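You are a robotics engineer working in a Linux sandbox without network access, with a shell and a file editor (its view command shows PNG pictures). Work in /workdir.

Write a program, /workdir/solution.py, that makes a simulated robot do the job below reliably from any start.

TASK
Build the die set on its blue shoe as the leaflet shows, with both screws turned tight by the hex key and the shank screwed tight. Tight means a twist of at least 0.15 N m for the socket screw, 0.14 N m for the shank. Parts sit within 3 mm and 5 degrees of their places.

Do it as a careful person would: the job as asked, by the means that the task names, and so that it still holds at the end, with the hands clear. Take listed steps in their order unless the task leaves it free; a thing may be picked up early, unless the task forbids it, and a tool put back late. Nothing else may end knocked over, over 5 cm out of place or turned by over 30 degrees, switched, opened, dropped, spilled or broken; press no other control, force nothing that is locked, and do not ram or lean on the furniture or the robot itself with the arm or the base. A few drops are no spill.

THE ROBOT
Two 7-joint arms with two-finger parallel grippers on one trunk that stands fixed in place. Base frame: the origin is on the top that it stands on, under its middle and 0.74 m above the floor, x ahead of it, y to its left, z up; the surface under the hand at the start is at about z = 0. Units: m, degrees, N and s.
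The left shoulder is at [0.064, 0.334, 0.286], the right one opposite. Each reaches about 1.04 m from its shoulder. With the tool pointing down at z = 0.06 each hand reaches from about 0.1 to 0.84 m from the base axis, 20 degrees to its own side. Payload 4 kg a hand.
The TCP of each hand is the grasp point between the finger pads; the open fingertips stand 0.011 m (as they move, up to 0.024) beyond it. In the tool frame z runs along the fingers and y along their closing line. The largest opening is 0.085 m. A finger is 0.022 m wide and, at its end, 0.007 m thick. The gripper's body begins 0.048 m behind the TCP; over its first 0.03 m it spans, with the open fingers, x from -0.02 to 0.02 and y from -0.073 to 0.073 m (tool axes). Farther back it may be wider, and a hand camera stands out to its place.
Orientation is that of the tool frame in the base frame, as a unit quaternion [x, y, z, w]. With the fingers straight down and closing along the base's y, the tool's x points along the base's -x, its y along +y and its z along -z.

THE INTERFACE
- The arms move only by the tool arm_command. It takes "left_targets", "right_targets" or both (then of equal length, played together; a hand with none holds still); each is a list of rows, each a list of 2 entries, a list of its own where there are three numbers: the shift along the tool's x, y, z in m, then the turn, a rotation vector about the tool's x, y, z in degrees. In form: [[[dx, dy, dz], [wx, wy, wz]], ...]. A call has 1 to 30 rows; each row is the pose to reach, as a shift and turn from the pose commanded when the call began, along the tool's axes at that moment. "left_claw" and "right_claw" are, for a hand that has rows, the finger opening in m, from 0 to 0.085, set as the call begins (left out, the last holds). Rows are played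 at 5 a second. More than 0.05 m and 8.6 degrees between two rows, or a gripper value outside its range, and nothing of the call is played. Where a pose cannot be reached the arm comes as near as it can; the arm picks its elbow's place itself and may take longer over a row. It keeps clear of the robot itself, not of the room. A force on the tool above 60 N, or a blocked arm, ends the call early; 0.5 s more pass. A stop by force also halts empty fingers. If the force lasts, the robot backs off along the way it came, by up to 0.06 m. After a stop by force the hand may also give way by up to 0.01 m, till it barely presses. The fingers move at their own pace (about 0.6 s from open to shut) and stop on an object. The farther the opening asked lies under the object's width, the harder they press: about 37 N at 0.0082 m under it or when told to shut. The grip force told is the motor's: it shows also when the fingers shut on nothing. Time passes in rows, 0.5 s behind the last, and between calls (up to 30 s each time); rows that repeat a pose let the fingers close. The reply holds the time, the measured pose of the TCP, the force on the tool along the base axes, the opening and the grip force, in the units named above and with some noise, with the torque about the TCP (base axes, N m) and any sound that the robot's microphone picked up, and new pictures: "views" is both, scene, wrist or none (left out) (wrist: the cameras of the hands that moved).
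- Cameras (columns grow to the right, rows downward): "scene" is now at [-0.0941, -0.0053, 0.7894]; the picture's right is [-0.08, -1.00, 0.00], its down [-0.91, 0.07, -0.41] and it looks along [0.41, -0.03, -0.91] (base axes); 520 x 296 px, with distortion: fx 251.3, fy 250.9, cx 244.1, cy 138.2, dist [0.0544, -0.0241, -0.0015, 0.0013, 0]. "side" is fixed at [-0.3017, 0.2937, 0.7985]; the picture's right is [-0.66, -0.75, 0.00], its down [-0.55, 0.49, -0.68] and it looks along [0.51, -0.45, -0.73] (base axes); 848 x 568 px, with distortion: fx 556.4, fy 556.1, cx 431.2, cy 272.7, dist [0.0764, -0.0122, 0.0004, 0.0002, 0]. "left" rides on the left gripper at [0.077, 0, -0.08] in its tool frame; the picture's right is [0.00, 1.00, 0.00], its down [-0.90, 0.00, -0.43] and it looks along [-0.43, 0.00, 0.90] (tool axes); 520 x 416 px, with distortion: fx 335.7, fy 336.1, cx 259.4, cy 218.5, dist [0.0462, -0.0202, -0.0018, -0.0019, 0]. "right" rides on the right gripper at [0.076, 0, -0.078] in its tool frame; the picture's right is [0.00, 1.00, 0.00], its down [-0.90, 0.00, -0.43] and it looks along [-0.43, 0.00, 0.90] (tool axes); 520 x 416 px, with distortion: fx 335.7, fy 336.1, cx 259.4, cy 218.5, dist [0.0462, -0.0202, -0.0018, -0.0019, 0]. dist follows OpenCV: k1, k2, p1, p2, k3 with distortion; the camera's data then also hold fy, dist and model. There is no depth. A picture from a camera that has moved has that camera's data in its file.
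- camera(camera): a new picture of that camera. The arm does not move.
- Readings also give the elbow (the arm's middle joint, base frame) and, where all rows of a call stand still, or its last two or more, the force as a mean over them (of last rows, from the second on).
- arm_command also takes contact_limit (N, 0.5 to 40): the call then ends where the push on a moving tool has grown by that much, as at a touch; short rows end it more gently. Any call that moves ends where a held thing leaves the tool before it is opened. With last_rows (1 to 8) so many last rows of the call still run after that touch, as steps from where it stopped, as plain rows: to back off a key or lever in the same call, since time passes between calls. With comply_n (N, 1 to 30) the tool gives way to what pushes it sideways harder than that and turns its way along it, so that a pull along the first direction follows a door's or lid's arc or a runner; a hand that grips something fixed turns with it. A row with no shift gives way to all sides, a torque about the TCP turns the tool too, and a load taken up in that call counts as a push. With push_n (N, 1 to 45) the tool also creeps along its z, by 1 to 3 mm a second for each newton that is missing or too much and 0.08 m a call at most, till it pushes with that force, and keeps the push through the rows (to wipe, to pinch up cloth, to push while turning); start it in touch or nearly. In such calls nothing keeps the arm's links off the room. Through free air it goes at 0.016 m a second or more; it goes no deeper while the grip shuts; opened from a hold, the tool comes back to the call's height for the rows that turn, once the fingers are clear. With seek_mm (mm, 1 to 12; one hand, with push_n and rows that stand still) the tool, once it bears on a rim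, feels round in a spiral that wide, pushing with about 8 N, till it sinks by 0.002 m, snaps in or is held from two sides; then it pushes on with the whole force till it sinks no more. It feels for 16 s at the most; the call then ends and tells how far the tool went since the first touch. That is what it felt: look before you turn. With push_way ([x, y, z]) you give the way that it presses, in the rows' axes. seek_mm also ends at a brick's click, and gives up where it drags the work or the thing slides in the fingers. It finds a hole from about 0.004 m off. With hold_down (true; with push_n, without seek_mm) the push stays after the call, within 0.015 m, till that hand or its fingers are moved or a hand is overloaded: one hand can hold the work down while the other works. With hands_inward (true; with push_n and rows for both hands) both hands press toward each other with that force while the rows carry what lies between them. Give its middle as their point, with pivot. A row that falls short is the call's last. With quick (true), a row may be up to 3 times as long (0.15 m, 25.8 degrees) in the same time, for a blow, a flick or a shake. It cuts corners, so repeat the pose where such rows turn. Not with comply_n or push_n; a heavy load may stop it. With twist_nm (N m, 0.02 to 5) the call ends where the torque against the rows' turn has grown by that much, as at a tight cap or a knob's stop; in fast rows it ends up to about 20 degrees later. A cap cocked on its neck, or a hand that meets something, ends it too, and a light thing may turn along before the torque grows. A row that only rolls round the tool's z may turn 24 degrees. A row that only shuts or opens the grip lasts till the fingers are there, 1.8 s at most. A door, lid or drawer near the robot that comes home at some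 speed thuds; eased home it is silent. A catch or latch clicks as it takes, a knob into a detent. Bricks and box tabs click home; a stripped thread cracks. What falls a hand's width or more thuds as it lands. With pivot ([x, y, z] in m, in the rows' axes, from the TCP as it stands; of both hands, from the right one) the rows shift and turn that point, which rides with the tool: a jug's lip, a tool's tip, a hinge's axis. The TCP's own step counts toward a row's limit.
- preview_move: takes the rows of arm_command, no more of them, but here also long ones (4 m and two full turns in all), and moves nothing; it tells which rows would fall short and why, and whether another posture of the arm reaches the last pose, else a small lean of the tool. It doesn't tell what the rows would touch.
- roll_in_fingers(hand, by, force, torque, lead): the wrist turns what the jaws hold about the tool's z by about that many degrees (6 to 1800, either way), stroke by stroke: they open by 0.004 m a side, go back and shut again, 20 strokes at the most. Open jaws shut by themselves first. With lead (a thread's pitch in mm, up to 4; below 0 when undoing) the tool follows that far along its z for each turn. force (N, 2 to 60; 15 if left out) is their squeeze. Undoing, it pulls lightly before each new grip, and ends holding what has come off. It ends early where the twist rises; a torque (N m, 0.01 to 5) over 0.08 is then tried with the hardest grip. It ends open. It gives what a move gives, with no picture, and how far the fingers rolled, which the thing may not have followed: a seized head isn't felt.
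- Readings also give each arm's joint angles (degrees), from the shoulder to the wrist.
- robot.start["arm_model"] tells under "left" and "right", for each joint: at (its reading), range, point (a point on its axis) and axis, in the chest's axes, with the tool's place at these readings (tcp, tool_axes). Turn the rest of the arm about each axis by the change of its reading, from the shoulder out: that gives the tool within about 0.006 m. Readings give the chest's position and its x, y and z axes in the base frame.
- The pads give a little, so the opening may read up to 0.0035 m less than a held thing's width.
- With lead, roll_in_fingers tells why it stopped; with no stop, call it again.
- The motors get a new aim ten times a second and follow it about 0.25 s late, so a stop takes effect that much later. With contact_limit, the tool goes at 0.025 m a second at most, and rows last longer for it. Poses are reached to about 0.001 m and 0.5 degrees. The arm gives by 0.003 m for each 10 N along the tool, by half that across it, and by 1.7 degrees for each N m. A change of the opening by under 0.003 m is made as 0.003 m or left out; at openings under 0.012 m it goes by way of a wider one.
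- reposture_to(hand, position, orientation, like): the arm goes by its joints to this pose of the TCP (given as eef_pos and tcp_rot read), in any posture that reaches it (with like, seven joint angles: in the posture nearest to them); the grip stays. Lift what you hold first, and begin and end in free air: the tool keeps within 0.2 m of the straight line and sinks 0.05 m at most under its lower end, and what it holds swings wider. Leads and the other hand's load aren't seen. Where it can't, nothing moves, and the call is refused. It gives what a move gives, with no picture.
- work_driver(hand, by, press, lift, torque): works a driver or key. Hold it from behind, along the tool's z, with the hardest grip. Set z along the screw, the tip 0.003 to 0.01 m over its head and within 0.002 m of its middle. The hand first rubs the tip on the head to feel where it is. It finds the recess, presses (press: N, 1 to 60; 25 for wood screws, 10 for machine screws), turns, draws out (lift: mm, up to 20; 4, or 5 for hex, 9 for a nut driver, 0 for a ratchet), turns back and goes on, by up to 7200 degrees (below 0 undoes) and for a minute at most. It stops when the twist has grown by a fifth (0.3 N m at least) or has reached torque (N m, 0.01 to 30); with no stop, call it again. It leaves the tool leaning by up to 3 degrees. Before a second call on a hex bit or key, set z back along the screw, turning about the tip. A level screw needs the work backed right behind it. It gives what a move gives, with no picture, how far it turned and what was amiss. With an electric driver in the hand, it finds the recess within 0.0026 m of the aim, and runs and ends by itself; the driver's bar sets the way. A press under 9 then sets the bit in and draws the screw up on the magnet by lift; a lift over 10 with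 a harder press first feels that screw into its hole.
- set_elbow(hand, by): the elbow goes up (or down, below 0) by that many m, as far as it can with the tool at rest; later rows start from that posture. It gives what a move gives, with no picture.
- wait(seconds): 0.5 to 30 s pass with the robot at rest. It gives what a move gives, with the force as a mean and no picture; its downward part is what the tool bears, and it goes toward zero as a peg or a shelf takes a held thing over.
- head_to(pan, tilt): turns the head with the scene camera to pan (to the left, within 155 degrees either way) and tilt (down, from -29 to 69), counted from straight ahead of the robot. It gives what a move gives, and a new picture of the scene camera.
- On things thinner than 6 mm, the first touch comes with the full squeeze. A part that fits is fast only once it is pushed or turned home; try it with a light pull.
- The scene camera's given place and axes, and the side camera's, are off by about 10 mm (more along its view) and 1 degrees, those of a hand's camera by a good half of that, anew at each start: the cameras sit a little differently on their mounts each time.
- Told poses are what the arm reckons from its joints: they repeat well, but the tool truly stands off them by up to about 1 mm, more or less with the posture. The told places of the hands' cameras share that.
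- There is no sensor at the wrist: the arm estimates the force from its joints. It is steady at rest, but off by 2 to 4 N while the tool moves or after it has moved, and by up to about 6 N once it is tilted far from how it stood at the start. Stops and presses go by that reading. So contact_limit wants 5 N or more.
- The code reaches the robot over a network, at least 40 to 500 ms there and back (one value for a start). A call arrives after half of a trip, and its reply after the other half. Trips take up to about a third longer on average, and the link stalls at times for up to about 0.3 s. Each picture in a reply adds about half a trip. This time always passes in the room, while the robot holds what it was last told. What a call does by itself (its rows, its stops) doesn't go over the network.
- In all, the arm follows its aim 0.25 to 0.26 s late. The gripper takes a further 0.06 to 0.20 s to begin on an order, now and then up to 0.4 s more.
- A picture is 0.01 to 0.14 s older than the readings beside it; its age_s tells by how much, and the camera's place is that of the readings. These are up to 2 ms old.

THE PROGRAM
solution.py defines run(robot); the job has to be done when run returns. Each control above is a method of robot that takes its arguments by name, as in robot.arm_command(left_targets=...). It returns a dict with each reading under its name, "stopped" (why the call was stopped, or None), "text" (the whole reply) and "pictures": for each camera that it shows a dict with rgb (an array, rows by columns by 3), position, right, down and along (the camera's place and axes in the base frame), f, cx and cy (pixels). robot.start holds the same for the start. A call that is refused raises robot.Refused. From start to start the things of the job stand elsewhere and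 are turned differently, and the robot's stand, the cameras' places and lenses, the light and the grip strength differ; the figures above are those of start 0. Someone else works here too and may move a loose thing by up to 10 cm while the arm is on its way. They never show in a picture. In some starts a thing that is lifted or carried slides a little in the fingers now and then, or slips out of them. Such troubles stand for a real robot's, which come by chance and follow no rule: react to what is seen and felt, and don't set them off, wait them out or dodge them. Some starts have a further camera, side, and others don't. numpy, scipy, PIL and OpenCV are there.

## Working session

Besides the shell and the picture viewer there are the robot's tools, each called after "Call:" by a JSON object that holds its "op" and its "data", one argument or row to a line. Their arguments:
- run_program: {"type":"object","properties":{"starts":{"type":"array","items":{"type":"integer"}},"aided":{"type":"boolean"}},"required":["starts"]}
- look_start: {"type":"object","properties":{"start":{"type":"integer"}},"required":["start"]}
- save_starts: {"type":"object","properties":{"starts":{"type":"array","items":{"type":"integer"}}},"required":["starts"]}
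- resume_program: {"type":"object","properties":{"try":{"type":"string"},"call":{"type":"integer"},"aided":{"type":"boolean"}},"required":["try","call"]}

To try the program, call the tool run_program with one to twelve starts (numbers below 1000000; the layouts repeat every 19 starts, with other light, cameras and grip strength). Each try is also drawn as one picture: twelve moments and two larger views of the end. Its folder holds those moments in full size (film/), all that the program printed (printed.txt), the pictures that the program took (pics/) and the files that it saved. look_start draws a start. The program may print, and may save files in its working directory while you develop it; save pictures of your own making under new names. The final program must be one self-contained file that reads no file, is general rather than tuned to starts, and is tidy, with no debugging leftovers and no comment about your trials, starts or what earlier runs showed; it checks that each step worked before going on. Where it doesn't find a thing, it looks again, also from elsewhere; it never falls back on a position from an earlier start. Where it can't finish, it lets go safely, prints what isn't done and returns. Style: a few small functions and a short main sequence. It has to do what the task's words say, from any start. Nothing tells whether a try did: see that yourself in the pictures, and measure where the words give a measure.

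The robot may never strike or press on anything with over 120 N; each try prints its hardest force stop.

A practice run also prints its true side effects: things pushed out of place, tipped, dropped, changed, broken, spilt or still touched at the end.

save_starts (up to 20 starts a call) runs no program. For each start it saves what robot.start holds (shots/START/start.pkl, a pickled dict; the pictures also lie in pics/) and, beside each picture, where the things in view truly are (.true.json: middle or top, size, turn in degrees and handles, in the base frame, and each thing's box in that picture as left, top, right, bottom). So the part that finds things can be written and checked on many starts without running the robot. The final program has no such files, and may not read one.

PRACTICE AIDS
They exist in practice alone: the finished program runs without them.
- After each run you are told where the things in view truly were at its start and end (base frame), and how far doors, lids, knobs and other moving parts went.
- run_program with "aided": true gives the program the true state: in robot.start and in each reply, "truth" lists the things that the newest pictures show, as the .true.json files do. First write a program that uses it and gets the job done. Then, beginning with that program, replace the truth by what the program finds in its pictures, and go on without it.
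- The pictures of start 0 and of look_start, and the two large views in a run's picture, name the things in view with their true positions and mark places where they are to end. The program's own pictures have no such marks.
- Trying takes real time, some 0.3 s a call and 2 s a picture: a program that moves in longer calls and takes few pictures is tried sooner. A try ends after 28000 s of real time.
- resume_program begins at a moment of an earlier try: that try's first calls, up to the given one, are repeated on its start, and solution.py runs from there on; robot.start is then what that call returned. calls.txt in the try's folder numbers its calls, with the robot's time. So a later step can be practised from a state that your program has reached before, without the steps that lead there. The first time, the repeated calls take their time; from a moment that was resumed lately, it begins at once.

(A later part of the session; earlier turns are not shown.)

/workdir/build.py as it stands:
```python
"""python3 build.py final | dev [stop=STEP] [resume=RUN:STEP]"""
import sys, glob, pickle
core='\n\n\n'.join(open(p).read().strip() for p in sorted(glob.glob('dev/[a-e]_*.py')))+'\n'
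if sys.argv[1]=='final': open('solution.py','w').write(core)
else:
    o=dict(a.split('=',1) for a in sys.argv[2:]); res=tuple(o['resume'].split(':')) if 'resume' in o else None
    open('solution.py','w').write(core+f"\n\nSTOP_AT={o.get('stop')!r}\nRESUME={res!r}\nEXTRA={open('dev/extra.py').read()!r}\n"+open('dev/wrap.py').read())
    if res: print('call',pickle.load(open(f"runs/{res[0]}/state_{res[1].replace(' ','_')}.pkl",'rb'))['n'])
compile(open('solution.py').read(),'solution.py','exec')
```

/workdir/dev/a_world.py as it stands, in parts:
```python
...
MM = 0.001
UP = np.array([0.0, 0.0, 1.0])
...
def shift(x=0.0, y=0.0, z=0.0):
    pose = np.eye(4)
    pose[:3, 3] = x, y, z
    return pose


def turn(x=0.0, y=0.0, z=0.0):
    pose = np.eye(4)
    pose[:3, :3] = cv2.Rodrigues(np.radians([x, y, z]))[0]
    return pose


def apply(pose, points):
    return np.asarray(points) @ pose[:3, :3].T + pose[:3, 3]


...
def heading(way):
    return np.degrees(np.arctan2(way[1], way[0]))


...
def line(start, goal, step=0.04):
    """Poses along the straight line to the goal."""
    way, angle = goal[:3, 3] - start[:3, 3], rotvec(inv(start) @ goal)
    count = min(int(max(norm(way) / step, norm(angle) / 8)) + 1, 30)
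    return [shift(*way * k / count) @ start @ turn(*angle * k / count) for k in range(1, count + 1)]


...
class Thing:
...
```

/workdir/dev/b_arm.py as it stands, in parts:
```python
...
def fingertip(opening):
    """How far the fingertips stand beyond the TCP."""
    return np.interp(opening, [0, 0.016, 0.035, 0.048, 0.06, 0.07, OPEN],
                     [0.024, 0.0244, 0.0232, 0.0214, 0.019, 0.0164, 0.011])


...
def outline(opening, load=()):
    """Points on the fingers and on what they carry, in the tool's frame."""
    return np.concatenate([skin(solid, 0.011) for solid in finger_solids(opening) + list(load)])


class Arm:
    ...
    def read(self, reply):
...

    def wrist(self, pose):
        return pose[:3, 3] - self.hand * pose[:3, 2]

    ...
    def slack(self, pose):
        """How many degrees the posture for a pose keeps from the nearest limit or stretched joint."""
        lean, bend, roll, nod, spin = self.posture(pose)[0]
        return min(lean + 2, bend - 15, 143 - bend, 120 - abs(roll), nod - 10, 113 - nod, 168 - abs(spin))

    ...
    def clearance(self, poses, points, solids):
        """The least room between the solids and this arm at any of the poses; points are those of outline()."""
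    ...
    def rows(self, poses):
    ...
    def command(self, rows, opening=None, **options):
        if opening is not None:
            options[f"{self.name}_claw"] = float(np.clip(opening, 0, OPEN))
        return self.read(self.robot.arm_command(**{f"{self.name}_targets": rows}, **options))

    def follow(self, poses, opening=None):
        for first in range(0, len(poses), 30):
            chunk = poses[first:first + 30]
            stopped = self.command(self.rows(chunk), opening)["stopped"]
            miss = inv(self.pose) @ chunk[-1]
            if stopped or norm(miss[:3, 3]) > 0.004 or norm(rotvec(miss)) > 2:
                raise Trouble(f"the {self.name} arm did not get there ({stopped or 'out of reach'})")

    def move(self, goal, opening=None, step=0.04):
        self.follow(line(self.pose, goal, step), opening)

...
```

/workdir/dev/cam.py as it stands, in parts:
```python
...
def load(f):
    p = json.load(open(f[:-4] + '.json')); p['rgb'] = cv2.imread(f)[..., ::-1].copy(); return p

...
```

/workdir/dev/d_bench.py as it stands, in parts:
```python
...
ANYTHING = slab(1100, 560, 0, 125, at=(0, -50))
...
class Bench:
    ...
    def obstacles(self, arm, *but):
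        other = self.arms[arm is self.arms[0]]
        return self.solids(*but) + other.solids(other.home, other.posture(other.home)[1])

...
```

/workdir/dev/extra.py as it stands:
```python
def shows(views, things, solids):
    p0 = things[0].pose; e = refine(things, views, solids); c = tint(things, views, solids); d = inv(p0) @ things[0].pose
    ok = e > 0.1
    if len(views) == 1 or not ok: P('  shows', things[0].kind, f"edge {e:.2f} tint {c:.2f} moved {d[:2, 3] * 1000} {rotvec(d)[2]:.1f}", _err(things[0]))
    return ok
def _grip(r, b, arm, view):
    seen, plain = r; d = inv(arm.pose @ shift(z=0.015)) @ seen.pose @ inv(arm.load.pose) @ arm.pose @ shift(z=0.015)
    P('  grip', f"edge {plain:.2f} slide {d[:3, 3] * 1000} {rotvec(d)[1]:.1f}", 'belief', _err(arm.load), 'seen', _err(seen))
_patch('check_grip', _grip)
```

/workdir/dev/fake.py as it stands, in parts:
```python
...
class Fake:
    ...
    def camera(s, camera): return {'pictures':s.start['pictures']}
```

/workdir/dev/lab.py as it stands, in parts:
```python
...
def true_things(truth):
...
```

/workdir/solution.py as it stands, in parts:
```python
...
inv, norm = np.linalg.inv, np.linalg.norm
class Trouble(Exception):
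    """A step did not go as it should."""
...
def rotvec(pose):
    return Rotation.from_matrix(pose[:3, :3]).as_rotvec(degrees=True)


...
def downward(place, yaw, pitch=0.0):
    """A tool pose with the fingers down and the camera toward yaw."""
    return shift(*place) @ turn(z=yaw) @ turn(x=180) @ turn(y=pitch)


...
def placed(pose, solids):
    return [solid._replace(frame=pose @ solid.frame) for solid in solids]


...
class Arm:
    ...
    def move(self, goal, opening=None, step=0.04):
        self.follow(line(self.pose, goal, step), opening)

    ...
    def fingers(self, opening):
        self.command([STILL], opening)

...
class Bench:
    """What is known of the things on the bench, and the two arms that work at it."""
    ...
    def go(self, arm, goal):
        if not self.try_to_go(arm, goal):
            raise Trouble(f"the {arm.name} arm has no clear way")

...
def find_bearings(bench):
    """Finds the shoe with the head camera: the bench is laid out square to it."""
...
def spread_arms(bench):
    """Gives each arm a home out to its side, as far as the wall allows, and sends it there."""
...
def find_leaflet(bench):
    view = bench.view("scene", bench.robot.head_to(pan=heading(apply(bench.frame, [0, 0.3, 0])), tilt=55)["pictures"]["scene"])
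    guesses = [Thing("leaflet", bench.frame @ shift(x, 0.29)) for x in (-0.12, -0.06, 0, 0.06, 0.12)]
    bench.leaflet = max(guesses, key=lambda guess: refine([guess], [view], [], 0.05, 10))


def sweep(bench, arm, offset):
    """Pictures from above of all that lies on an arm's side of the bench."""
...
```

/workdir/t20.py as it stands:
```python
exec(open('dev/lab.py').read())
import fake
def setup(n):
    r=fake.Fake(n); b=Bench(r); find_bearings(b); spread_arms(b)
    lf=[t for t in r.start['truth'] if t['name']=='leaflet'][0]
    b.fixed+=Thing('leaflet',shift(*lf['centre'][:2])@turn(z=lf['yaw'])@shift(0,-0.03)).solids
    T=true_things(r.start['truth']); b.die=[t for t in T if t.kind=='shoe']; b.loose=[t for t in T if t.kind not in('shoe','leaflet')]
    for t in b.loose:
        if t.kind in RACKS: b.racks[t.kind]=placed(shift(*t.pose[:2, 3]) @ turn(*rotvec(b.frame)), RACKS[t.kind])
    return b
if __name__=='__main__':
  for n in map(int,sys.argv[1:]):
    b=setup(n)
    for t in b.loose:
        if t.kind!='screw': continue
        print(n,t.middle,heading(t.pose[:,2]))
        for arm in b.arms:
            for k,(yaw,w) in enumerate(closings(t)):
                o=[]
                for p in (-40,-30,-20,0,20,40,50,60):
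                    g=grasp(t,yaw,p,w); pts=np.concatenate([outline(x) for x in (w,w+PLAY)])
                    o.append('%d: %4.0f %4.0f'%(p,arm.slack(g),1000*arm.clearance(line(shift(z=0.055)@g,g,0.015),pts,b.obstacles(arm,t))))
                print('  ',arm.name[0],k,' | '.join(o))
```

View /workdir/v/m.png

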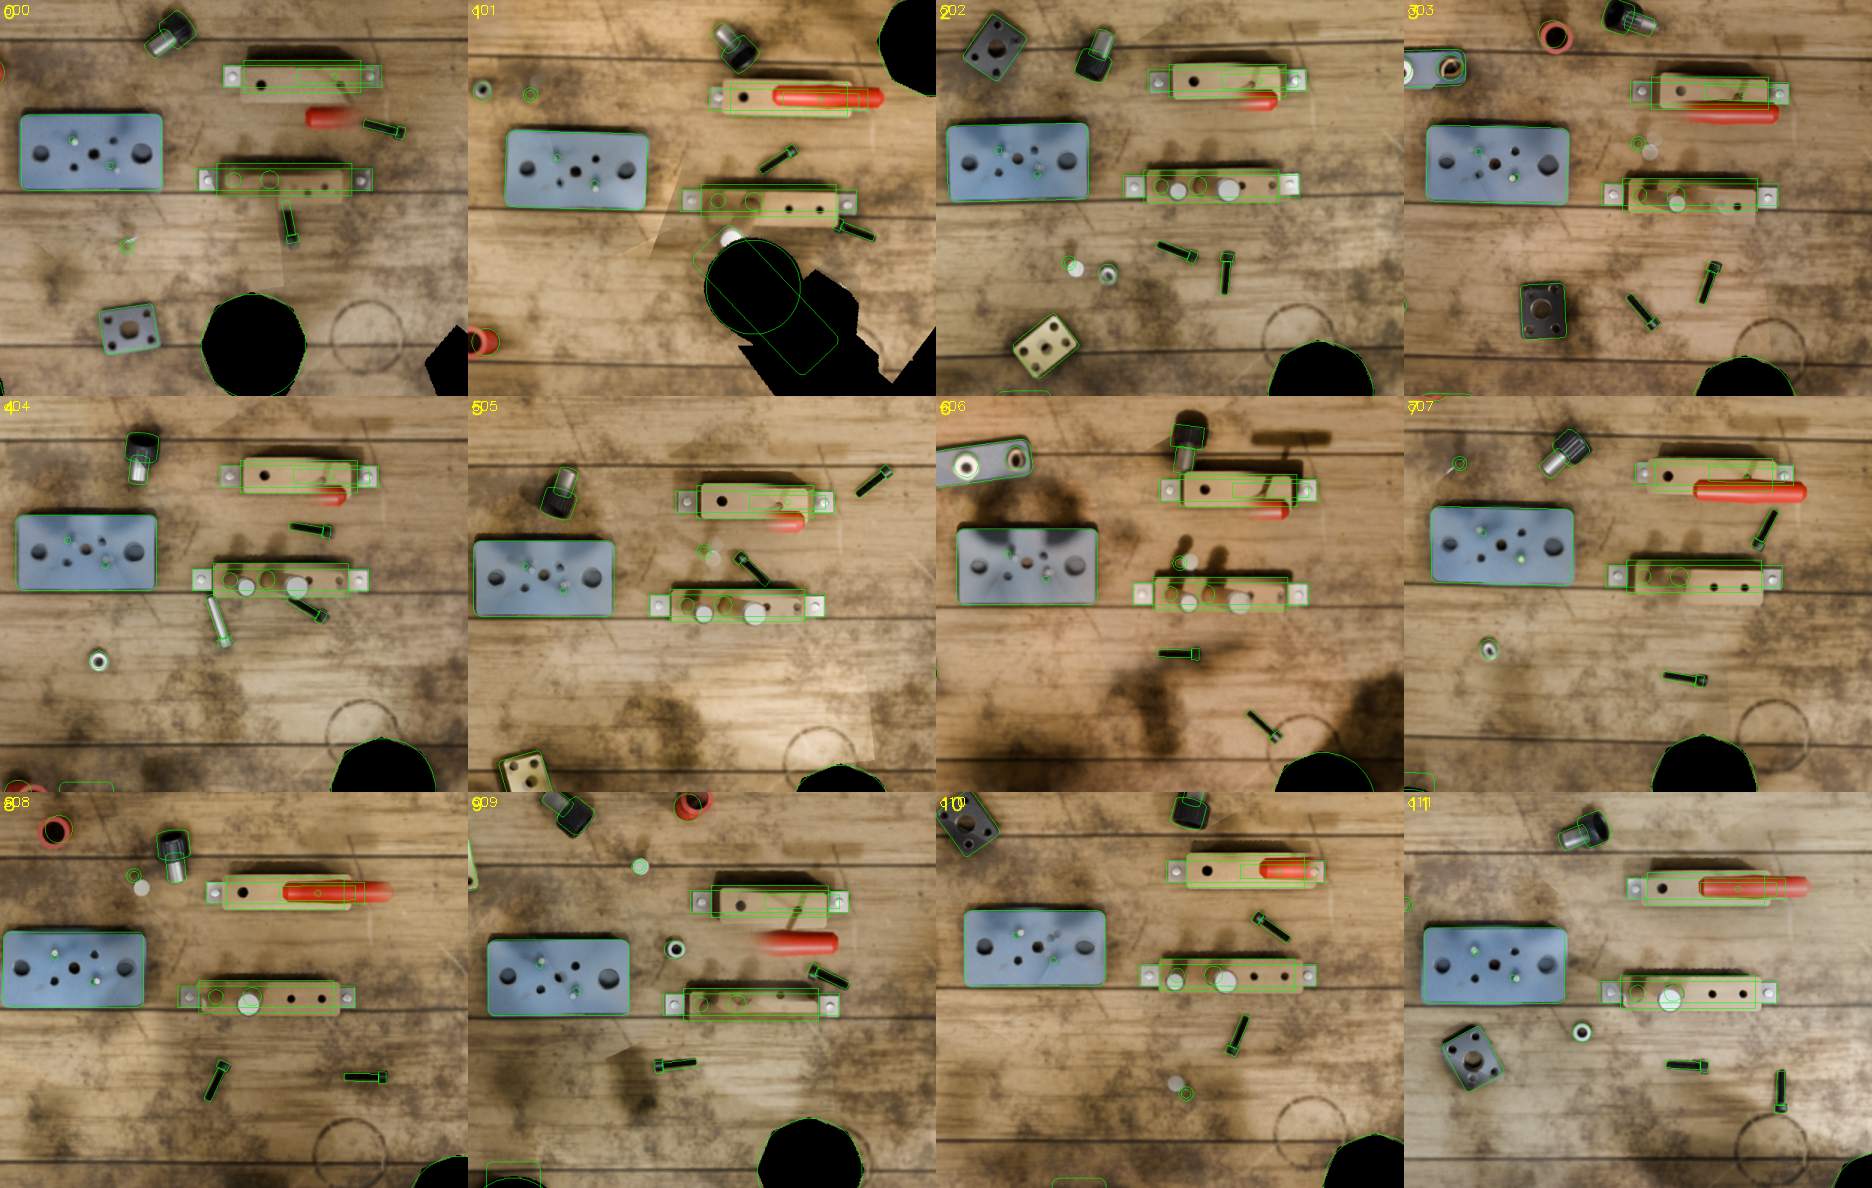

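```bash
cd /workdir && python3 - <<'EOF'
s=open('t20.py').read()
s=s.replace("    T=true_things(r.start['truth']); b.die","    T=[Thing(*t) for t in pickle.load(open(f'shots/{n}/seen.pkl','rb'))] if n<12 else true_things(r.start['truth']); b.die")
open('t20.py','w').write(s)
EOF
cat > t23.py <<'EOF'
exec(open('t20.py').read().split("if __name__")[0])
def g2(thing,h,width,yaw,pitch,roll):
    point=apply(thing.pose,UP*h*MM)
    corner = np.array([-0.011 * np.sign(pitch), 0, fingertip(width)])
    aside = apply(turn(z=yaw), [corner[0] * np.cos(np.radians(2 * pitch)), 0, -(point[2] - 0.0012-abs(np.sin(np.radians(roll)))*0.018)])
    return shift(*point+aside)@turn(z=yaw)@turn(x=180+roll)@turn(y=pitch)@shift(*-corner)
for n in map(int,sys.argv[1:]):
    b=setup(n)
    for t in b.loose:
        if t.upright: continue
        H={'screw':[(42,13),(26,8),(10,8)],'punch':[(53,16),(36,10),(12,10)],'shank':[(43,20),(12,35)]}[t.kind]
        a=heading(t.pose[:,2]); res={}
        fams={'head':[(H[0],0,0)],'shaft':[(h,0,0) for h in H[1:]],'skew':[(h,s,0) for h in H for s in(-25,25)],'roll':[(h,0,r) for h in H for r in(-10,10)],'ends':[((t.height*500,t.height*1000),90,0)]}
        for fam,L in fams.items():
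            best=(-1,)
            for ((h,w),s,r),arm,k,p in product(L,b.arms,(0,180),range(-40,61,10)):
                w=w*MM+abs(np.sin(np.radians(s)))*0.011*(abs(s)<80)
                g=g2(t,h,w,a+k+s,p,r)
                if min(arm.slack(g),arm.slack(shift(z=0.05)@g))<2: continue
                c=arm.clearance(line(shift(z=0.06)@g,g,0.03),outline(w+0.010),b.obstacles(arm,t))
                if c-abs(p)*1e-5>best[0]: best=(c-abs(p)*1e-5,arm.name[0],h,s,r,p)
            res[fam]=best
        print(n,t.kind,' | '.join(f"{f} {v[0]*1000:.0f} "+','.join(str(x)[:4] for x in v[1:]) for f,v in res.items()),flush=True)
EOF
(python3 t23.py 0 1 2 3 4 5 12 13 14 > /tmp/a.txt 2>&1 &  python3 t23.py 6 7 8 9 10 11 15 16 17 18 > /tmp/b.txt 2>&1; wait); cat /tmp/a.txt /tmp/b.txt | sort -n
```

```text
0 screw head -9 l,42,0,0,-10 | shaft -8 l,10,0,0,0 | skew -3 l,26,25,0,0 | roll -7 r,10,0,-10,30 | ends -7 l,23.0,90,0,0
0 screw head 26 r,42,0,0,-30 | shaft 25 r,26,0,0,-30 | skew 26 r,42,25,0,-30 | roll 25 r,42,0,10,-20 | ends -3 r,23.0,90,0,-10
0 shank head 38 r,43,0,0,10 | shaft 33 l,12,0,0,20 | skew 43 l,43,25,0,10 | roll 44 r,43,0,10,0 | ends 44 l,26.0,90,0,10
1 screw head -4 l,42,0,0,60 | shaft 6 r,10,0,0,-30 | skew 13 l,10,-25,0,50 | roll 13 r,10,0,-10,40 | ends -10 l,23.0,90,0,-20
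1 screw head -9 l,42,0,0,0 | shaft -7 l,26,0,0,-10 | skew -6 l,26,-25,0,10 | roll -6 l,10,0,10,10 | ends -6 l,23.0,90,0,-10
1 shank head 12 l,43,0,0,10 | shaft 4 l,12,0,0,-10 | skew 19 l,43,-25,0,10 | roll 25 r,43,0,10,20 | ends 1 l,26.0,90,0,0
2 screw head 11 l,42,0,0,0 | shaft 11 l,10,0,0,10 | skew 22 l,10,-25,0,20 | roll 21 l,10,0,-10,20 | ends 22 l,23.0,90,0,0
2 screw head 6 l,42,0,0,-10 | shaft 1 l,26,0,0,20 | skew 16 l,26,-25,0,-10 | roll 15 l,42,0,-10,10 | ends 13 l,23.0,90,0,30
2 shank head 35 l,43,0,0,20 | shaft 29 l,12,0,0,20 | skew 34 l,43,25,0,20 | roll 38 r,43,0,10,10 | ends 30 l,26.0,90,0,20
3 screw head 28 l,42,0,0,40 | shaft 32 l,26,0,0,30 | skew 41 l,26,25,0,-10 | roll 35 l,10,0,-10,0 | ends 29 l,23.0,90,0,20
3 screw head 3 l,42,0,0,-10 | shaft 6 l,10,0,0,30 | skew 20 l,26,-25,0,0 | roll 18 l,42,0,-10,30 | ends 10 l,23.0,90,0,0
3 shank head 13 l,43,0,0,-10 | shaft 27 l,12,0,0,10 | skew 22 l,12,25,0,-10 | roll 26 l,12,0,-10,0 | ends 18 r,26.0,90,0,10
4 punch head 22 l,53,0,0,-20 | shaft 14 l,36,0,0,-30 | skew 27 l,53,-25,0,-20 | roll 30 l,53,0,10,-20 | ends -5 l,28.0,90,0,0
4 screw head -6 l,42,0,0,-20 | shaft -6 l,26,0,0,10 | skew -3 l,26,-25,0,-20 | roll -2 l,42,0,10,0 | ends -4 l,23.0,90,0,10
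4 screw head 1 l,42,0,0,-10 | shaft -5 l,26,0,0,-10 | skew 2 l,42,-25,0,-10 | roll 1 l,42,0,10,0 | ends -9 l,23.0,90,0,-30
4 shank head 32 l,43,0,0,10 | shaft 48 l,12,0,0,10 | skew 48 l,12,25,0,10 | roll 46 l,12,0,10,10 | ends 15 l,26.0,90,0,10
5 screw head -5 l,42,0,0,-30 | shaft -4 l,26,0,0,40 | skew -3 l,42,-25,0,-10 | roll -3 l,42,0,-10,-30 | ends -8 l,23.0,90,0,10
5 screw head 38 r,42,0,0,-20 | shaft 29 r,26,0,0,40 | skew 41 r,42,-25,0,-20 | roll 41 r,42,0,10,-20 | ends 9 r,23.0,90,0,-30
5 shank head 51 l,43,0,0,20 | shaft 21 l,12,0,0,-10 | skew 54 l,43,25,0,20 | roll 52 r,43,0,10,10 | ends 12 l,26.0,90,0,20
6 screw head -6 l,42,0,0,0 | shaft 6 r,10,0,0,-30 | skew 22 r,10,25,0,-30 | roll 10 r,10,0,-10,-30 | ends 25 l,23.0,90,0,-20
6 screw head 14 l,42,0,0,50 | shaft 18 l,10,0,0,40 | skew 25 l,10,25,0,-20 | roll 22 l,10,0,10,40 | ends -15 l,23.0,90,0,-20
6 shank head -3 l,43,0,0,10 | shaft 7 l,12,0,0,0 | skew 11 r,12,-25,0,30 | roll 21 l,12,0,10,10 | ends -10 l,26.0,90,0,10
7 screw head -3 l,42,0,0,-20 | shaft 4 l,26,0,0,30 | skew -2 l,42,-25,0,10 | roll 5 r,42,0,-10,0 | ends -1 r,23.0,90,0,-20
7 screw head 1 l,42,0,0,30 | shaft 22 l,10,0,0,-30 | skew 12 l,10,-25,0,-10 | roll 13 l,42,0,-10,40 | ends -4 l,23.0,90,0,0
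7 shank head 22 l,43,0,0,-20 | shaft 32 l,12,0,0,0 | skew 36 l,12,25,0,10 | roll 42 r,12,0,10,10 | ends 23 l,26.0,90,0,20
8 screw head 17 l,42,0,0,-10 | shaft 18 l,26,0,0,0 | skew 27 r,26,-25,0,30 | roll 27 l,26,0,-10,0 | ends 25 l,23.0,90,0,30
8 screw head 42 l,42,0,0,0 | shaft 36 l,26,0,0,20 | skew 48 l,42,-25,0,0 | roll 45 l,42,0,10,10 | ends 53 l,23.0,90,0,0
8 shank head -1 l,43,0,0,40 | shaft 15 l,12,0,0,20 | skew 18 l,12,-25,0,20 | roll 13 l,12,0,-10,20 | ends 19 l,26.0,90,0,10
9 screw head -5 l,42,0,0,0 | shaft -2 l,26,0,0,0 | skew 0 r,10,25,0,-40 | roll 2 r,26,0,-10,-40 | ends 9 l,23.0,90,0,-10
9 screw head 25 r,42,0,0,-20 | shaft 23 r,26,0,0,-20 | skew 24 l,42,25,0,-10 | roll 29 l,42,0,-10,-10 | ends 18 l,23.0,90,0,-20
9 shank head 14 l,43,0,0,20 | shaft 19 l,12,0,0,0 | skew 28 l,12,-25,0,0 | roll 27 l,12,0,10,0 | ends 19 r,26.0,90,0,40
10 screw head -3 l,42,0,0,-40 | shaft 2 l,26,0,0,-30 | skew 2 l,10,-25,0,-10 | roll 2 l,26,0,10,-20 | ends -7 l,23.0,90,0,0
10 screw head 21 l,42,0,0,-10 | shaft 18 l,26,0,0,-10 | skew 20 l,42,-25,0,-10 | roll 32 l,42,0,-10,0 | ends 6 l,23.0,90,0,-10
10 shank head 26 l,43,0,0,10 | shaft 20 l,12,0,0,-10 | skew 20 l,12,25,0,10 | roll 28 l,12,0,10,10 | ends 13 l,26.0,90,0,30
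11 screw head 25 l,42,0,0,-20 | shaft 25 l,26,0,0,-30 | skew 30 l,26,-25,0,-20 | roll 29 l,42,0,10,-10 | ends 26 l,23.0,90,0,-20
11 screw head 46 l,42,0,0,-10 | shaft 49 l,10,0,0,0 | skew 44 l,26,-25,0,-20 | roll 55 l,10,0,10,-10 | ends 37 l,23.0,90,0,0
11 shank head 47 l,43,0,0,-10 | shaft 32 l,12,0,0,30 | skew 44 r,43,25,0,20 | roll 43 l,43,0,-10,30 | ends 42 l,26.0,90,0,0
12 screw head -6 l,42,0,0,-10 | shaft 4 l,10,0,0,30 | skew 4 l,26,25,0,-10 | roll 5 l,10,0,-10,30 | ends -6 r,23.0,90,0,30
12 screw head 15 r,42,0,0,-30 | shaft 23 l,10,0,0,-20 | skew 30 l,10,25,0,-20 | roll 20 l,26,0,10,20 | ends 5 l,23.0,90,0,0
12 shank head 22 r,43,0,0,20 | shaft 43 r,12,0,0,20 | skew 35 r,12,-25,0,30 | roll 46 r,12,0,10,10 | ends 11 l,26.0,90,0,30
13 screw head 1 r,42,0,0,30 | shaft -0 r,26,0,0,20 | skew 10 l,26,25,0,-20 | roll 12 r,26,0,10,20 | ends 1 l,23.0,90,0,0
13 screw head 27 l,42,0,0,-10 | shaft 29 l,26,0,0,0 | skew 48 l,10,25,0,-10 | roll 35 l,26,0,-10,0 | ends 28 l,23.0,90,0,20
13 shank head 32 l,43,0,0,0 | shaft 26 l,12,0,0,30 | skew 38 l,12,25,0,20 | roll 47 l,43,0,-10,-10 | ends 34 l,26.0,90,0,20
14 screw head 16 r,42,0,0,-30 | shaft 23 r,10,0,0,-30 | skew 28 r,26,-25,0,-30 | roll 39 r,42,0,10,-20 | ends 4 r,23.0,90,0,-40
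14 screw head 2 l,42,0,0,20 | shaft 2 l,26,0,0,20 | skew 3 l,26,-25,0,20 | roll 8 l,26,0,-10,-20 | ends -6 l,23.0,90,0,-20
14 shank head 30 l,43,0,0,10 | shaft 11 l,12,0,0,-10 | skew 33 l,43,25,0,10 | roll 37 l,43,0,-10,10 | ends 24 l,26.0,90,0,0
15 screw head -15 l,42,0,0,-20 | shaft -25 l,26,0,0,-20 | skew 15 l,42,-25,0,-30 | roll 2 r,42,0,10,-40 | ends -5 l,23.0,90,0,-10
15 screw head 18 l,42,0,0,20 | shaft 28 r,10,0,0,-30 | skew 46 l,10,-25,0,-20 | roll 44 l,10,0,10,-20 | ends 10 l,23.0,90,0,30
15 shank head 40 l,43,0,0,10 | shaft 25 l,12,0,0,-20 | skew 52 l,43,-25,0,20 | roll 51 l,43,0,-10,20 | ends 25 r,26.0,90,0,10
16 screw head -4 l,42,0,0,-10 | shaft 8 r,10,0,0,-30 | skew 13 r,10,25,0,-30 | roll 13 r,10,0,-10,-30 | ends 23 l,23.0,90,0,-30
16 screw head -8 l,42,0,0,10 | shaft -6 l,26,0,0,-10 | skew -5 l,10,25,0,-10 | roll -0 l,26,0,-10,10 | ends -9 l,23.0,90,0,40
16 shank head 45 l,43,0,0,0 | shaft 29 r,12,0,0,30 | skew 46 r,43,-25,0,-10 | roll 46 r,43,0,10,-10 | ends 17 l,26.0,90,0,-20
17 screw head -2 l,42,0,0,0 | shaft 3 l,10,0,0,-10 | skew 4 l,10,-25,0,0 | roll 3 l,10,0,-10,-10 | ends 8 r,23.0,90,0,-30
17 screw head 8 l,42,0,0,50 | shaft 8 l,26,0,0,50 | skew 15 l,10,25,0,-20 | roll 18 l,26,0,10,40 | ends 5 r,23.0,90,0,-30
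17 shank head 14 r,43,0,0,20 | shaft 26 r,12,0,0,0 | skew 27 r,43,-25,0,20 | roll 26 l,12,0,-10,0 | ends 25 l,26.0,90,0,10
18 screw head 13 r,42,0,0,-20 | shaft 13 l,10,0,0,0 | skew 21 r,10,-25,0,-10 | roll 20 r,10,0,10,-10 | ends 7 l,23.0,90,0,40
18 screw head 23 l,42,0,0,-20 | shaft 8 r,26,0,0,-30 | skew 23 l,26,25,0,20 | roll 29 l,26,0,-10,-20 | ends 12 l,23.0,90,0,30
18 shank head 16 l,43,0,0,-10 | shaft 17 l,12,0,0,20 | skew 19 l,12,25,0,10 | roll 22 r,43,0,10,20 | ends 31 l,26.0,90,0,0
```

```bash
cd /workdir && cat dev/e5.py | head -50; ls runs/00[2-8]*/pics | head -150 | tr '\n' ' '
```

```text
import pickle, time
np.set_printoptions(precision=4, suppress=True, linewidth=200)
def P(*a): print(*a, file=open('log.txt', 'a'))
def run(robot):
    L, R = arms = [Arm(robot, n) for n in ('left', 'right')]
    T = {t['name']: t for t in robot.start['truth']}
    c = T['thin pillar']['centre']; yaw = T['thin pillar']['yaw']
    S = shift(c[0], c[1], 0) @ turn(z=yaw) @ shift(-0.159, 0.03, 0)
    wall = placed(S, [slab(3000, 100, 0, 2000, at=(0, 510))])
    park = {}
    for A in sorted(arms, key=lambda a: -abs(a.pose[1, 3])):
        A.follow(A.line(shift(z=0.36 - A.pose[2, 3]) @ A.pose))
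        for b in (70, 45, 20, 0):
            p = A.unpolar(b * A.side, 0.22, 0.42, 0, 0, 0)
            if A.clearance(A.route(p, 0.36), OPEN, wall) > 0.03: break
        park[A] = p; A.reposture(p); P(A.name, b, A.angles, A.posture(p)[0], A.reply['time_s'], A.reply['stopped'], [l for l in A.reply['text'].split('\n') if not l.startswith(('left_','right_','chest','head','truth'))])
    log = []
    for A, B in ((L, R), (R, L)):
        for lat, dep in ((0.32, 0.08), (0.32, -0.16), (0.07, -0.18), (0.07, 0.08)):
            tgt = apply(S, [-lat * A.side, dep, 0]); best = []
            for y in range(0, 360, 30):
                for pitch in (20, 5, -10):
                    p = downward((0, 0, 0), y, pitch)
                    look = p[:3, :3] @ [-np.sin(np.radians(19)), 0, np.cos(np.radians(19))]
                    p = shift(*(tgt - look * 0.37 / -look[2] - apply(p, [0.077, 0, -0.08]))) @ p
                    if A.slack(p) > 2: best.append((abs(pitch - 20) * 3 + abs(A.polar(p)[5] - A.polar(A.pose)[5]) * 0.3 + abs(A.polar(p)[5]) * 0.2, p))
            for cost, p in sorted(best, key=lambda b: b[0]):
                way = A.route(p, 0.3)
                if A.clearance(way, OPEN, wall + HEAD_POST + B.solids) > 0.02 and A.can_follow(way):
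                    A.follow(way); log.append((A.name, 'survey', A.picture(), A.pose)); P(A.name, lat, dep, A.polar(p), A.reply['time_s']); break
            else: P('none', lat, dep)
        y0 = heading(S[:3, 3] - A.shoulder)
        for spin, z, pitch in ((0, 0.17, 0), (95, 0.15, -12), (-95, 0.15, 0)):
            p = downward((S[0, 3], S[1, 3], z), y0 + spin, pitch)
            A.follow(A.route(p, 0)); log.append((A.name, 'spin', A.picture(), A.pose))
        A.follow(A.route(park[A], 0.3)); P(A.reply['time_s'], A.angles)
    log.append(('scene', 'scene', robot.camera(camera='scene')['pictures']['scene'], None))
    pickle.dump(log, open('log.pkl', 'wb'))
runs/002_start6/pics: 000_left.json 000_left.png 000_right.json 000_right.png 000_scene.json 000_scene.png 000_side.json 000_side.png 002_left.json 002_left.png 004_left.json 004_left.png 005_left.json 005_left.png 006_left.json 006_left.png 008_left.json 008_left.png 009_left.json 009_left.png 010_left.json 010_left.png 012_left.json 012_left.png 013_left.json 013_left.png 018_left.json 018_left.png 022_left.json 022_left.png 027_left.json 027_left.png 031_left.json 031_left.png 037_left.json 037_left.png 041_left.json 041_left.png 046_left.json 046_left.png 050_left.json 050_left.png 055_left.json 055_left.png 059_left.json 059_left.png 064_right.json 064_right.png 068_right.json 068_right.png 073_right.json 073_right.png 077_right.json 077_right.png 082_right.json 082_right.png 086_right.json 086_right.png 090_right.json 090_right.png 094_right.json 094_right.png 099_right.json 099_right.png 102_right.json 102_right.png  runs/003_start6/pics: 000_left.json 000_left.png 000_right.json 000_right.png 000_scene.json 000_scene.png 000_side.json 000_side.png 010_left.json 010_left.png 013_left.json 013_left.png 015_left.json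 015_left.png 018_left.json 018_left.png 021_left.json 021_left.png 024_left.json 024_left.png 026_left.json 026_left.png 029_left.json 029_left.png 031_left.json 031_left.png 034_left.json 034_left.png 036_left.json 036_left.png 039_left.json 039_left.png 042_left.json 042_left.png 044_left.json 044_left.png 100_right.json 100_right.png 103_right.json 103_right.png 105_right.json 105_right.png 108_right.json 108_right.png 110_right.json 110_right.png 113_right.json 113_right.png 115_right.json 115_right.png 117_right.json 117_right.png 119_right.json 119_right.png 122_right.json 122_right.png 124_right.json 124_right.png 126_right.json 126_right.png 129_right.json 129_right.png 131_right.json 131_right.png  runs/004_start6/pics: 000_left.json 000_left.png 000_right.json 000_right.png 000_scene.json 000_scene.png 000_side.json 000_side.png 040_left.json 040_left.png 043_left.json 043_left.png 045_left.json 045_left.png 048_left.json 
```

```bash
cd /workdir && cat > dev/e7.py <<'EOF'
import pickle
def run(robot):
    b = Bench(robot); find_bearings(b); spread_arms(b); find_leaflet(b)
    b.fixed += placed(b.frame, [ANYTHING]) + b.leaflet.solids
    L, R = b.arms
    sweep(b, L, 0)
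    b.go(L, L.home); b.working = R
    centre = np.array([0.33, -0.12, 0.22])
    b.go(R, downward(centre, 0))
    # left camera looks level toward -y
    look = downward((0, 0, 0), -90, 112)
    look = shift(*centre + [0, 0.30, 0.075] - apply(look, [0.077, 0, -0.08])) @ look
    L.read(robot.reposture_to(hand='left', position=look[:3, 3].tolist(), orientation=Rotation.from_matrix(look[:3, :3]).as_quat().tolist()))
    log = []
    for yaw, w in ((0, 0.02), (45, 0.02), (90, 0.02), (90, 0.06), (90, 0.0), (135, 0.02), (0, 0.02), (-45, 0.02), (-90, 0.02), (-90, 0.085)):
        R.move(downward(centre, yaw), w); R.fingers(w)
        log.append((robot.camera(camera='left')['pictures']['left'], R.pose, R.opening, L.mount))
    pickle.dump(log, open('log.pkl', 'wb'))
EOF
python3 build.py final; cat dev/e7.py >> solution.py
```

```text
(no output)
```

Call:
{"op": "run_program", "data": {
  "starts": [25],
  "aided": true
}}

```text
start 25: the program crashed; ended at 17 s after 6 calls; force stops 0; side effects: none; picture: runs/011_start25/film.png
truly, at the start (base frame, m): thin pillar middle [0.295, -0.159, 0.056], turned -90.0 degrees; thick pillar middle [0.295, -0.199, 0.056], turned -90.0 degrees; die block middle [0.264, 0.298, 0.008], turned 22.0 degrees; die bush middle [0.206, 0.185, 0.008], turned 5.0 degrees; stripper plate middle [0.349, 0.202, 0.006], turned 39.0 degrees; die spring middle [0.206, 0.115, 0.025], turned -36.0 degrees; die spring middle [0.483, 0.182, 0.025], turned 147.0 degrees; top plate middle [0.438, 0.068, 0.01], turned 98.0 degrees; punch middle [0.329, -0.17, 0.028], turned 141.0 degrees; socket screw middle [0.228, -0.169, 0.005], turned 88.0 degrees; socket screw middle [0.148, -0.262, 0.005], turned 122.0 degrees;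 shank middle [0.455, -0.176, 0.018], turned 174.0 degrees; hex key middle [0.41, -0.271, 0.063], turned -90.0 degrees; tool oil spray can middle [0.691, 0.448, 0.1], turned -93.0 degrees; leaflet middle [0.631, -0.016, 0.133], turned -86.0 degrees; die shoe middle [0.325, 0.0, 0.021], turned -90.0 degrees
truly, at the end (base frame, m): thin pillar middle [0.295, -0.159, 0.056], turned -90.0 degrees; thick pillar middle [0.295, -0.199, 0.056], turned -90.0 degrees; die block middle [0.264, 0.298, 0.008], turned 22.0 degrees; die bush middle [0.206, 0.185, 0.008], turned 5.0 degrees; stripper plate middle [0.349, 0.202, 0.006], turned 39.0 degrees; die spring middle [0.206, 0.115, 0.025], turned -36.0 degrees; die spring middle [0.483, 0.182, 0.025], turned 147.0 degrees; top plate middle [0.438, 0.068, 0.01], turned 98.0 degrees; punch middle [0.329, -0.17, 0.028], turned 141.0 degrees; socket screw middle [0.228, -0.169, 0.005], turned 88.0 degrees; socket screw middle [0.148, -0.262, 0.005], turned 122.0 degrees; shank middle [0.455, -0.176, 0.018], turned 174.0 degrees
Traceback (most recent call last):
  File "solution.py", line 1065, in run
    b = Bench(robot); find_bearings(b); spread_arms(b); find_leaflet(b)
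                                        ~~~~~~~~~~~^^^
  File "solution.py", line 684, in spread_arms
    arm.follow(way)
    ~~~~~~~~~~^^^^^
  File "solution.py", line 322, in follow
    raise Trouble(f"the {self.name} arm did not get there ({stopped or 'out of reach'})")
<run_path>.Trouble: the right arm did not get there (out of reach)
```

```bash
cd /workdir && cat runs/011_start25/calls.txt; head -8 runs/009_start25/calls.txt; head -4 runs/009_start25/log.txt; diff <(sed -n '/^class Arm/,/^HEAD_POST\|^# ----.*pictures/p' runs/009_start25/solution.py) <(sed -n '/^class Arm/,/^# ----.*pictures/p' solution.py)
```

```text
1 3.4 s arm_command
2 3.6 s preview_move
3 8.8 s arm_command
4 11.6 s arm_command
5 11.8 s preview_move
6 17.0 s arm_command
1 3.0 s arm_command
2 3.2 s preview_move
3 8.2 s arm_command
4 11.1 s arm_command
5 11.3 s preview_move
6 16.5 s arm_command
7 16.7 s camera
8 16.9 s preview_move
elbow [0.188 0.352 0.686] [0.188 0.352 0.686] [0.177 0.308 0.69 ]
left 70 [0.106 0.395 0.699] ((np.float64(10.549456945176603), np.float64(92.46067861274685), np.float64(0.2008260926532176), np.float64(77.27228933329796), np.float64(-0.23704572991611622)), array([0.087, 0.402, 0.7  ]))
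elbow [ 0.167 -0.334  0.693] [ 0.167 -0.334  0.693] [ 0.146 -0.292  0.696]
right 70 [ 0.105 -0.394  0.699] ((np.float64(10.33368780539475), np.float64(92.74048187322624), np.float64(0.26011258717208713), np.float64(76.96370082703245), np.float64(-0.06980884456856358)), array([ 0.086, -0.401,  0.7  ]))
11,12c11,12
<         self.mount = np.zeros(6)
<         self.load = self.grip = None
---
>         self.wound = model["at"][6] * model["axis"][6][2]
>         self.mount = self.load = self.grip = None
21a22,23
>         if self.load:
>             self.load.pose = self.pose @ self.grip
107,108c109,110
<     def can_follow(self, poses):
<         rows = self.rows(poses[::-int(np.ceil(len(poses) / 30))][::-1])
---
>     def can_follow(self, *legs):
>         rows = self.rows([pose for leg in legs for pose in leg[::-int(np.ceil(len(leg) / (30 // len(legs))))][::-1]])
133a136,139
>     def push(self, force, rows=10, **options):
>         """Presses straight down with that force."""
>         self.command([STILL] * rows, push_n=force, push_way=(-self.pose[2, :3]).tolist(), **options)
> 
136,143c142,146
<         elbow = self.posture(self.pose)[1]
<         if norm(elbow - self.elbow) > 0.05:
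<             self.read(self.robot.set_elbow(hand=self.name, by=elbow[2] - self.elbow[2] + 0.02))
< 
< import pickle, time
< np.set_printoptions(precision=3, suppress=True, linewidth=200)
< def P(*a): print(*a, file=open('log.txt', 'a'))
< HEAD_POST = [rod(110, 0, 70), slab(170, 76, 60, 105, 10, at=(-20, 0)),
---
>         if self.posture(self.pose)[1][2] > self.elbow[2] + 0.012:
>             self.read(self.robot.set_elbow(hand=self.name, by=0.2))
> 
> 
> # ---------------------------------------------------------------- pictures
```

View /workdir/runs/011_start25/film.png

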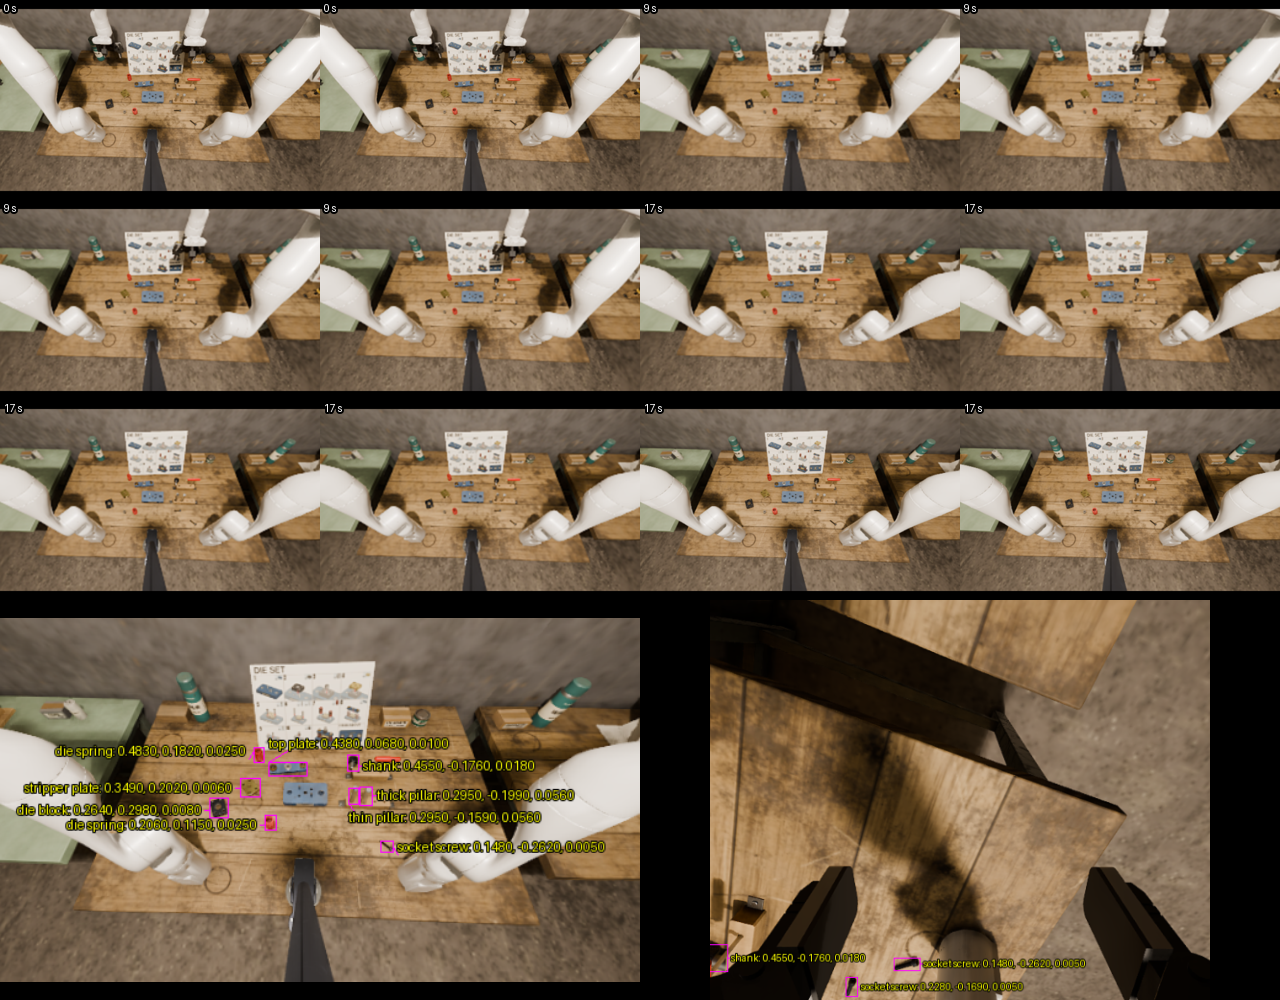

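```bash
cd /workdir && python3 - <<'EOF'
s=open('dev/b_arm.py').read()
old=s[s.index('    def follow(self, poses'):s.index('    def move(self, goal')]
new='''    def follow(self, poses, opening=None):
        for first in range(0, len(poses), 30):
            chunk = poses[first:first + 30]
            stopped = self.command(self.rows(chunk), opening)["stopped"]
            if not stopped and not self.is_at(chunk[-1], 0.0015):
                stopped = self.command(self.rows(line(self.pose, chunk[-1], 0.01)))["stopped"]
            if stopped or not self.is_at(chunk[-1], 0.004):
                raise Trouble(f"the {self.name} arm did not get there ({stopped or 'out of reach'})")

'''
s=s.replace(old,new)
s=s.replace('''    def wrist(self, pose):''','''    def is_at(self, pose, within):
        miss = inv(self.pose) @ pose
        return max(norm(miss[:3, 3]), 0.1 * norm(np.radians(rotvec(miss)))) < within

    def wrist(self, pose):''')
open('dev/b_arm.py','w').write(s)
s=open('dev/e7.py').read()
s=s.replace('def run(robot):','''_is=Arm.is_at
def _at(s,p,w):
    r=_is(s,p,w); m=inv(s.pose)@p
    if not r: print('miss',s.name,(m[:3,3]*1000).round(1),rotvec(m).round(1))
    return r
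Arm.is_at=_at
def run(robot):''')
open('dev/e7.py','w').write(s)
EOF
python3 build.py final; cat dev/e7.py >> solution.py
```

```text
(no output)
```

Call:
{"op": "run_program", "data": {
  "starts": [25],
  "aided": true
}}

```text
start 25: the program crashed; ended at 71 s after 52 calls; force stops 0; side effects: none; picture: runs/012_start25/film.png
truly, at the start (base frame, m): thin pillar middle [0.295, -0.159, 0.056], turned -90.0 degrees; thick pillar middle [0.295, -0.199, 0.056], turned -90.0 degrees; die block middle [0.264, 0.298, 0.008], turned 22.0 degrees; die bush middle [0.206, 0.185, 0.008], turned 5.0 degrees; stripper plate middle [0.349, 0.202, 0.006], turned 39.0 degrees; die spring middle [0.206, 0.115, 0.025], turned -36.0 degrees; die spring middle [0.483, 0.182, 0.025], turned 147.0 degrees; top plate middle [0.438, 0.068, 0.01], turned 98.0 degrees; punch middle [0.329, -0.17, 0.028], turned 141.0 degrees; socket screw middle [0.228, -0.169, 0.005], turned 88.0 degrees; socket screw middle [0.148, -0.262, 0.005], turned 122.0 degrees; shank middle [0.455, -0.176, 0.018], turned 174.0 degrees; hex key middle [0.41, -0.271, 0.063], turned -90.0 degrees; tool oil spray can middle [0.691, 0.448, 0.1], turned -93.0 degrees; leaflet middle [0.631, -0.016, 0.133], turned -86.0 degrees; die shoe middle [0.325, 0.0, 0.021], turned -90.0 degrees
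truly, at the end (base frame, m): thin pillar middle [0.295, -0.159, 0.056], turned -90.0 degrees; thick pillar middle [0.295, -0.199, 0.056], turned -90.0 degrees; die block middle [0.264, 0.298, 0.008], turned 22.0 degrees; die bush middle [0.206, 0.185, 0.008], turned 5.0 degrees; stripper plate middle [0.349, 0.202, 0.006], turned 39.0 degrees; die spring middle [0.206, 0.115, 0.025], turned -36.0 degrees; die spring middle [0.483, 0.182, 0.025], turned 147.0 degrees; top plate middle [0.438, 0.068, 0.01], turned 98.0 degrees; punch middle [0.329, -0.17, 0.028], turned 141.0 degrees; socket screw middle [0.228, -0.169, 0.005], turned 88.0 degrees; socket screw middle [0.148, -0.262, 0.005], turned 122.0 degrees; shank middle [0.455, -0.176, 0.018], turned 174.0 degrees; hex key middle [0.41, -0.271, 0.063], turned -90.0 degrees; die shoe middle [0.325, 0.0, 0.021], turned -90.0 degrees; leaflet middle [0.631, -0.016, 0.133], turned -86.0 degrees
miss left [0.5 0.9 1.1] [0.1 0.1 0.4]
miss right [ 0.8  0.1 -1.8] [0.1 0.1 0. ]
Traceback (most recent call last):
  File "solution.py", line 1086, in run
    L.read(robot.reposture_to(hand='left', position=look[:3, 3].tolist(), orientation=Rotation.from_matrix(look[:3, :3]).as_quat().tolist()))
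           ~~~~~~~~~~~~~~~~~~^^^^^^^^^^^^^^^^^^^^^^^^^^^^^^^^^^^^^^^^^^^^^^^^^^^^^^^^^^^^^^^^^^^^^^^^^^^^^^^^^^^^^^^^^^^^^^^^^^^^^^^^^^^^^^^
Refused: it found no way there; nothing moved
```

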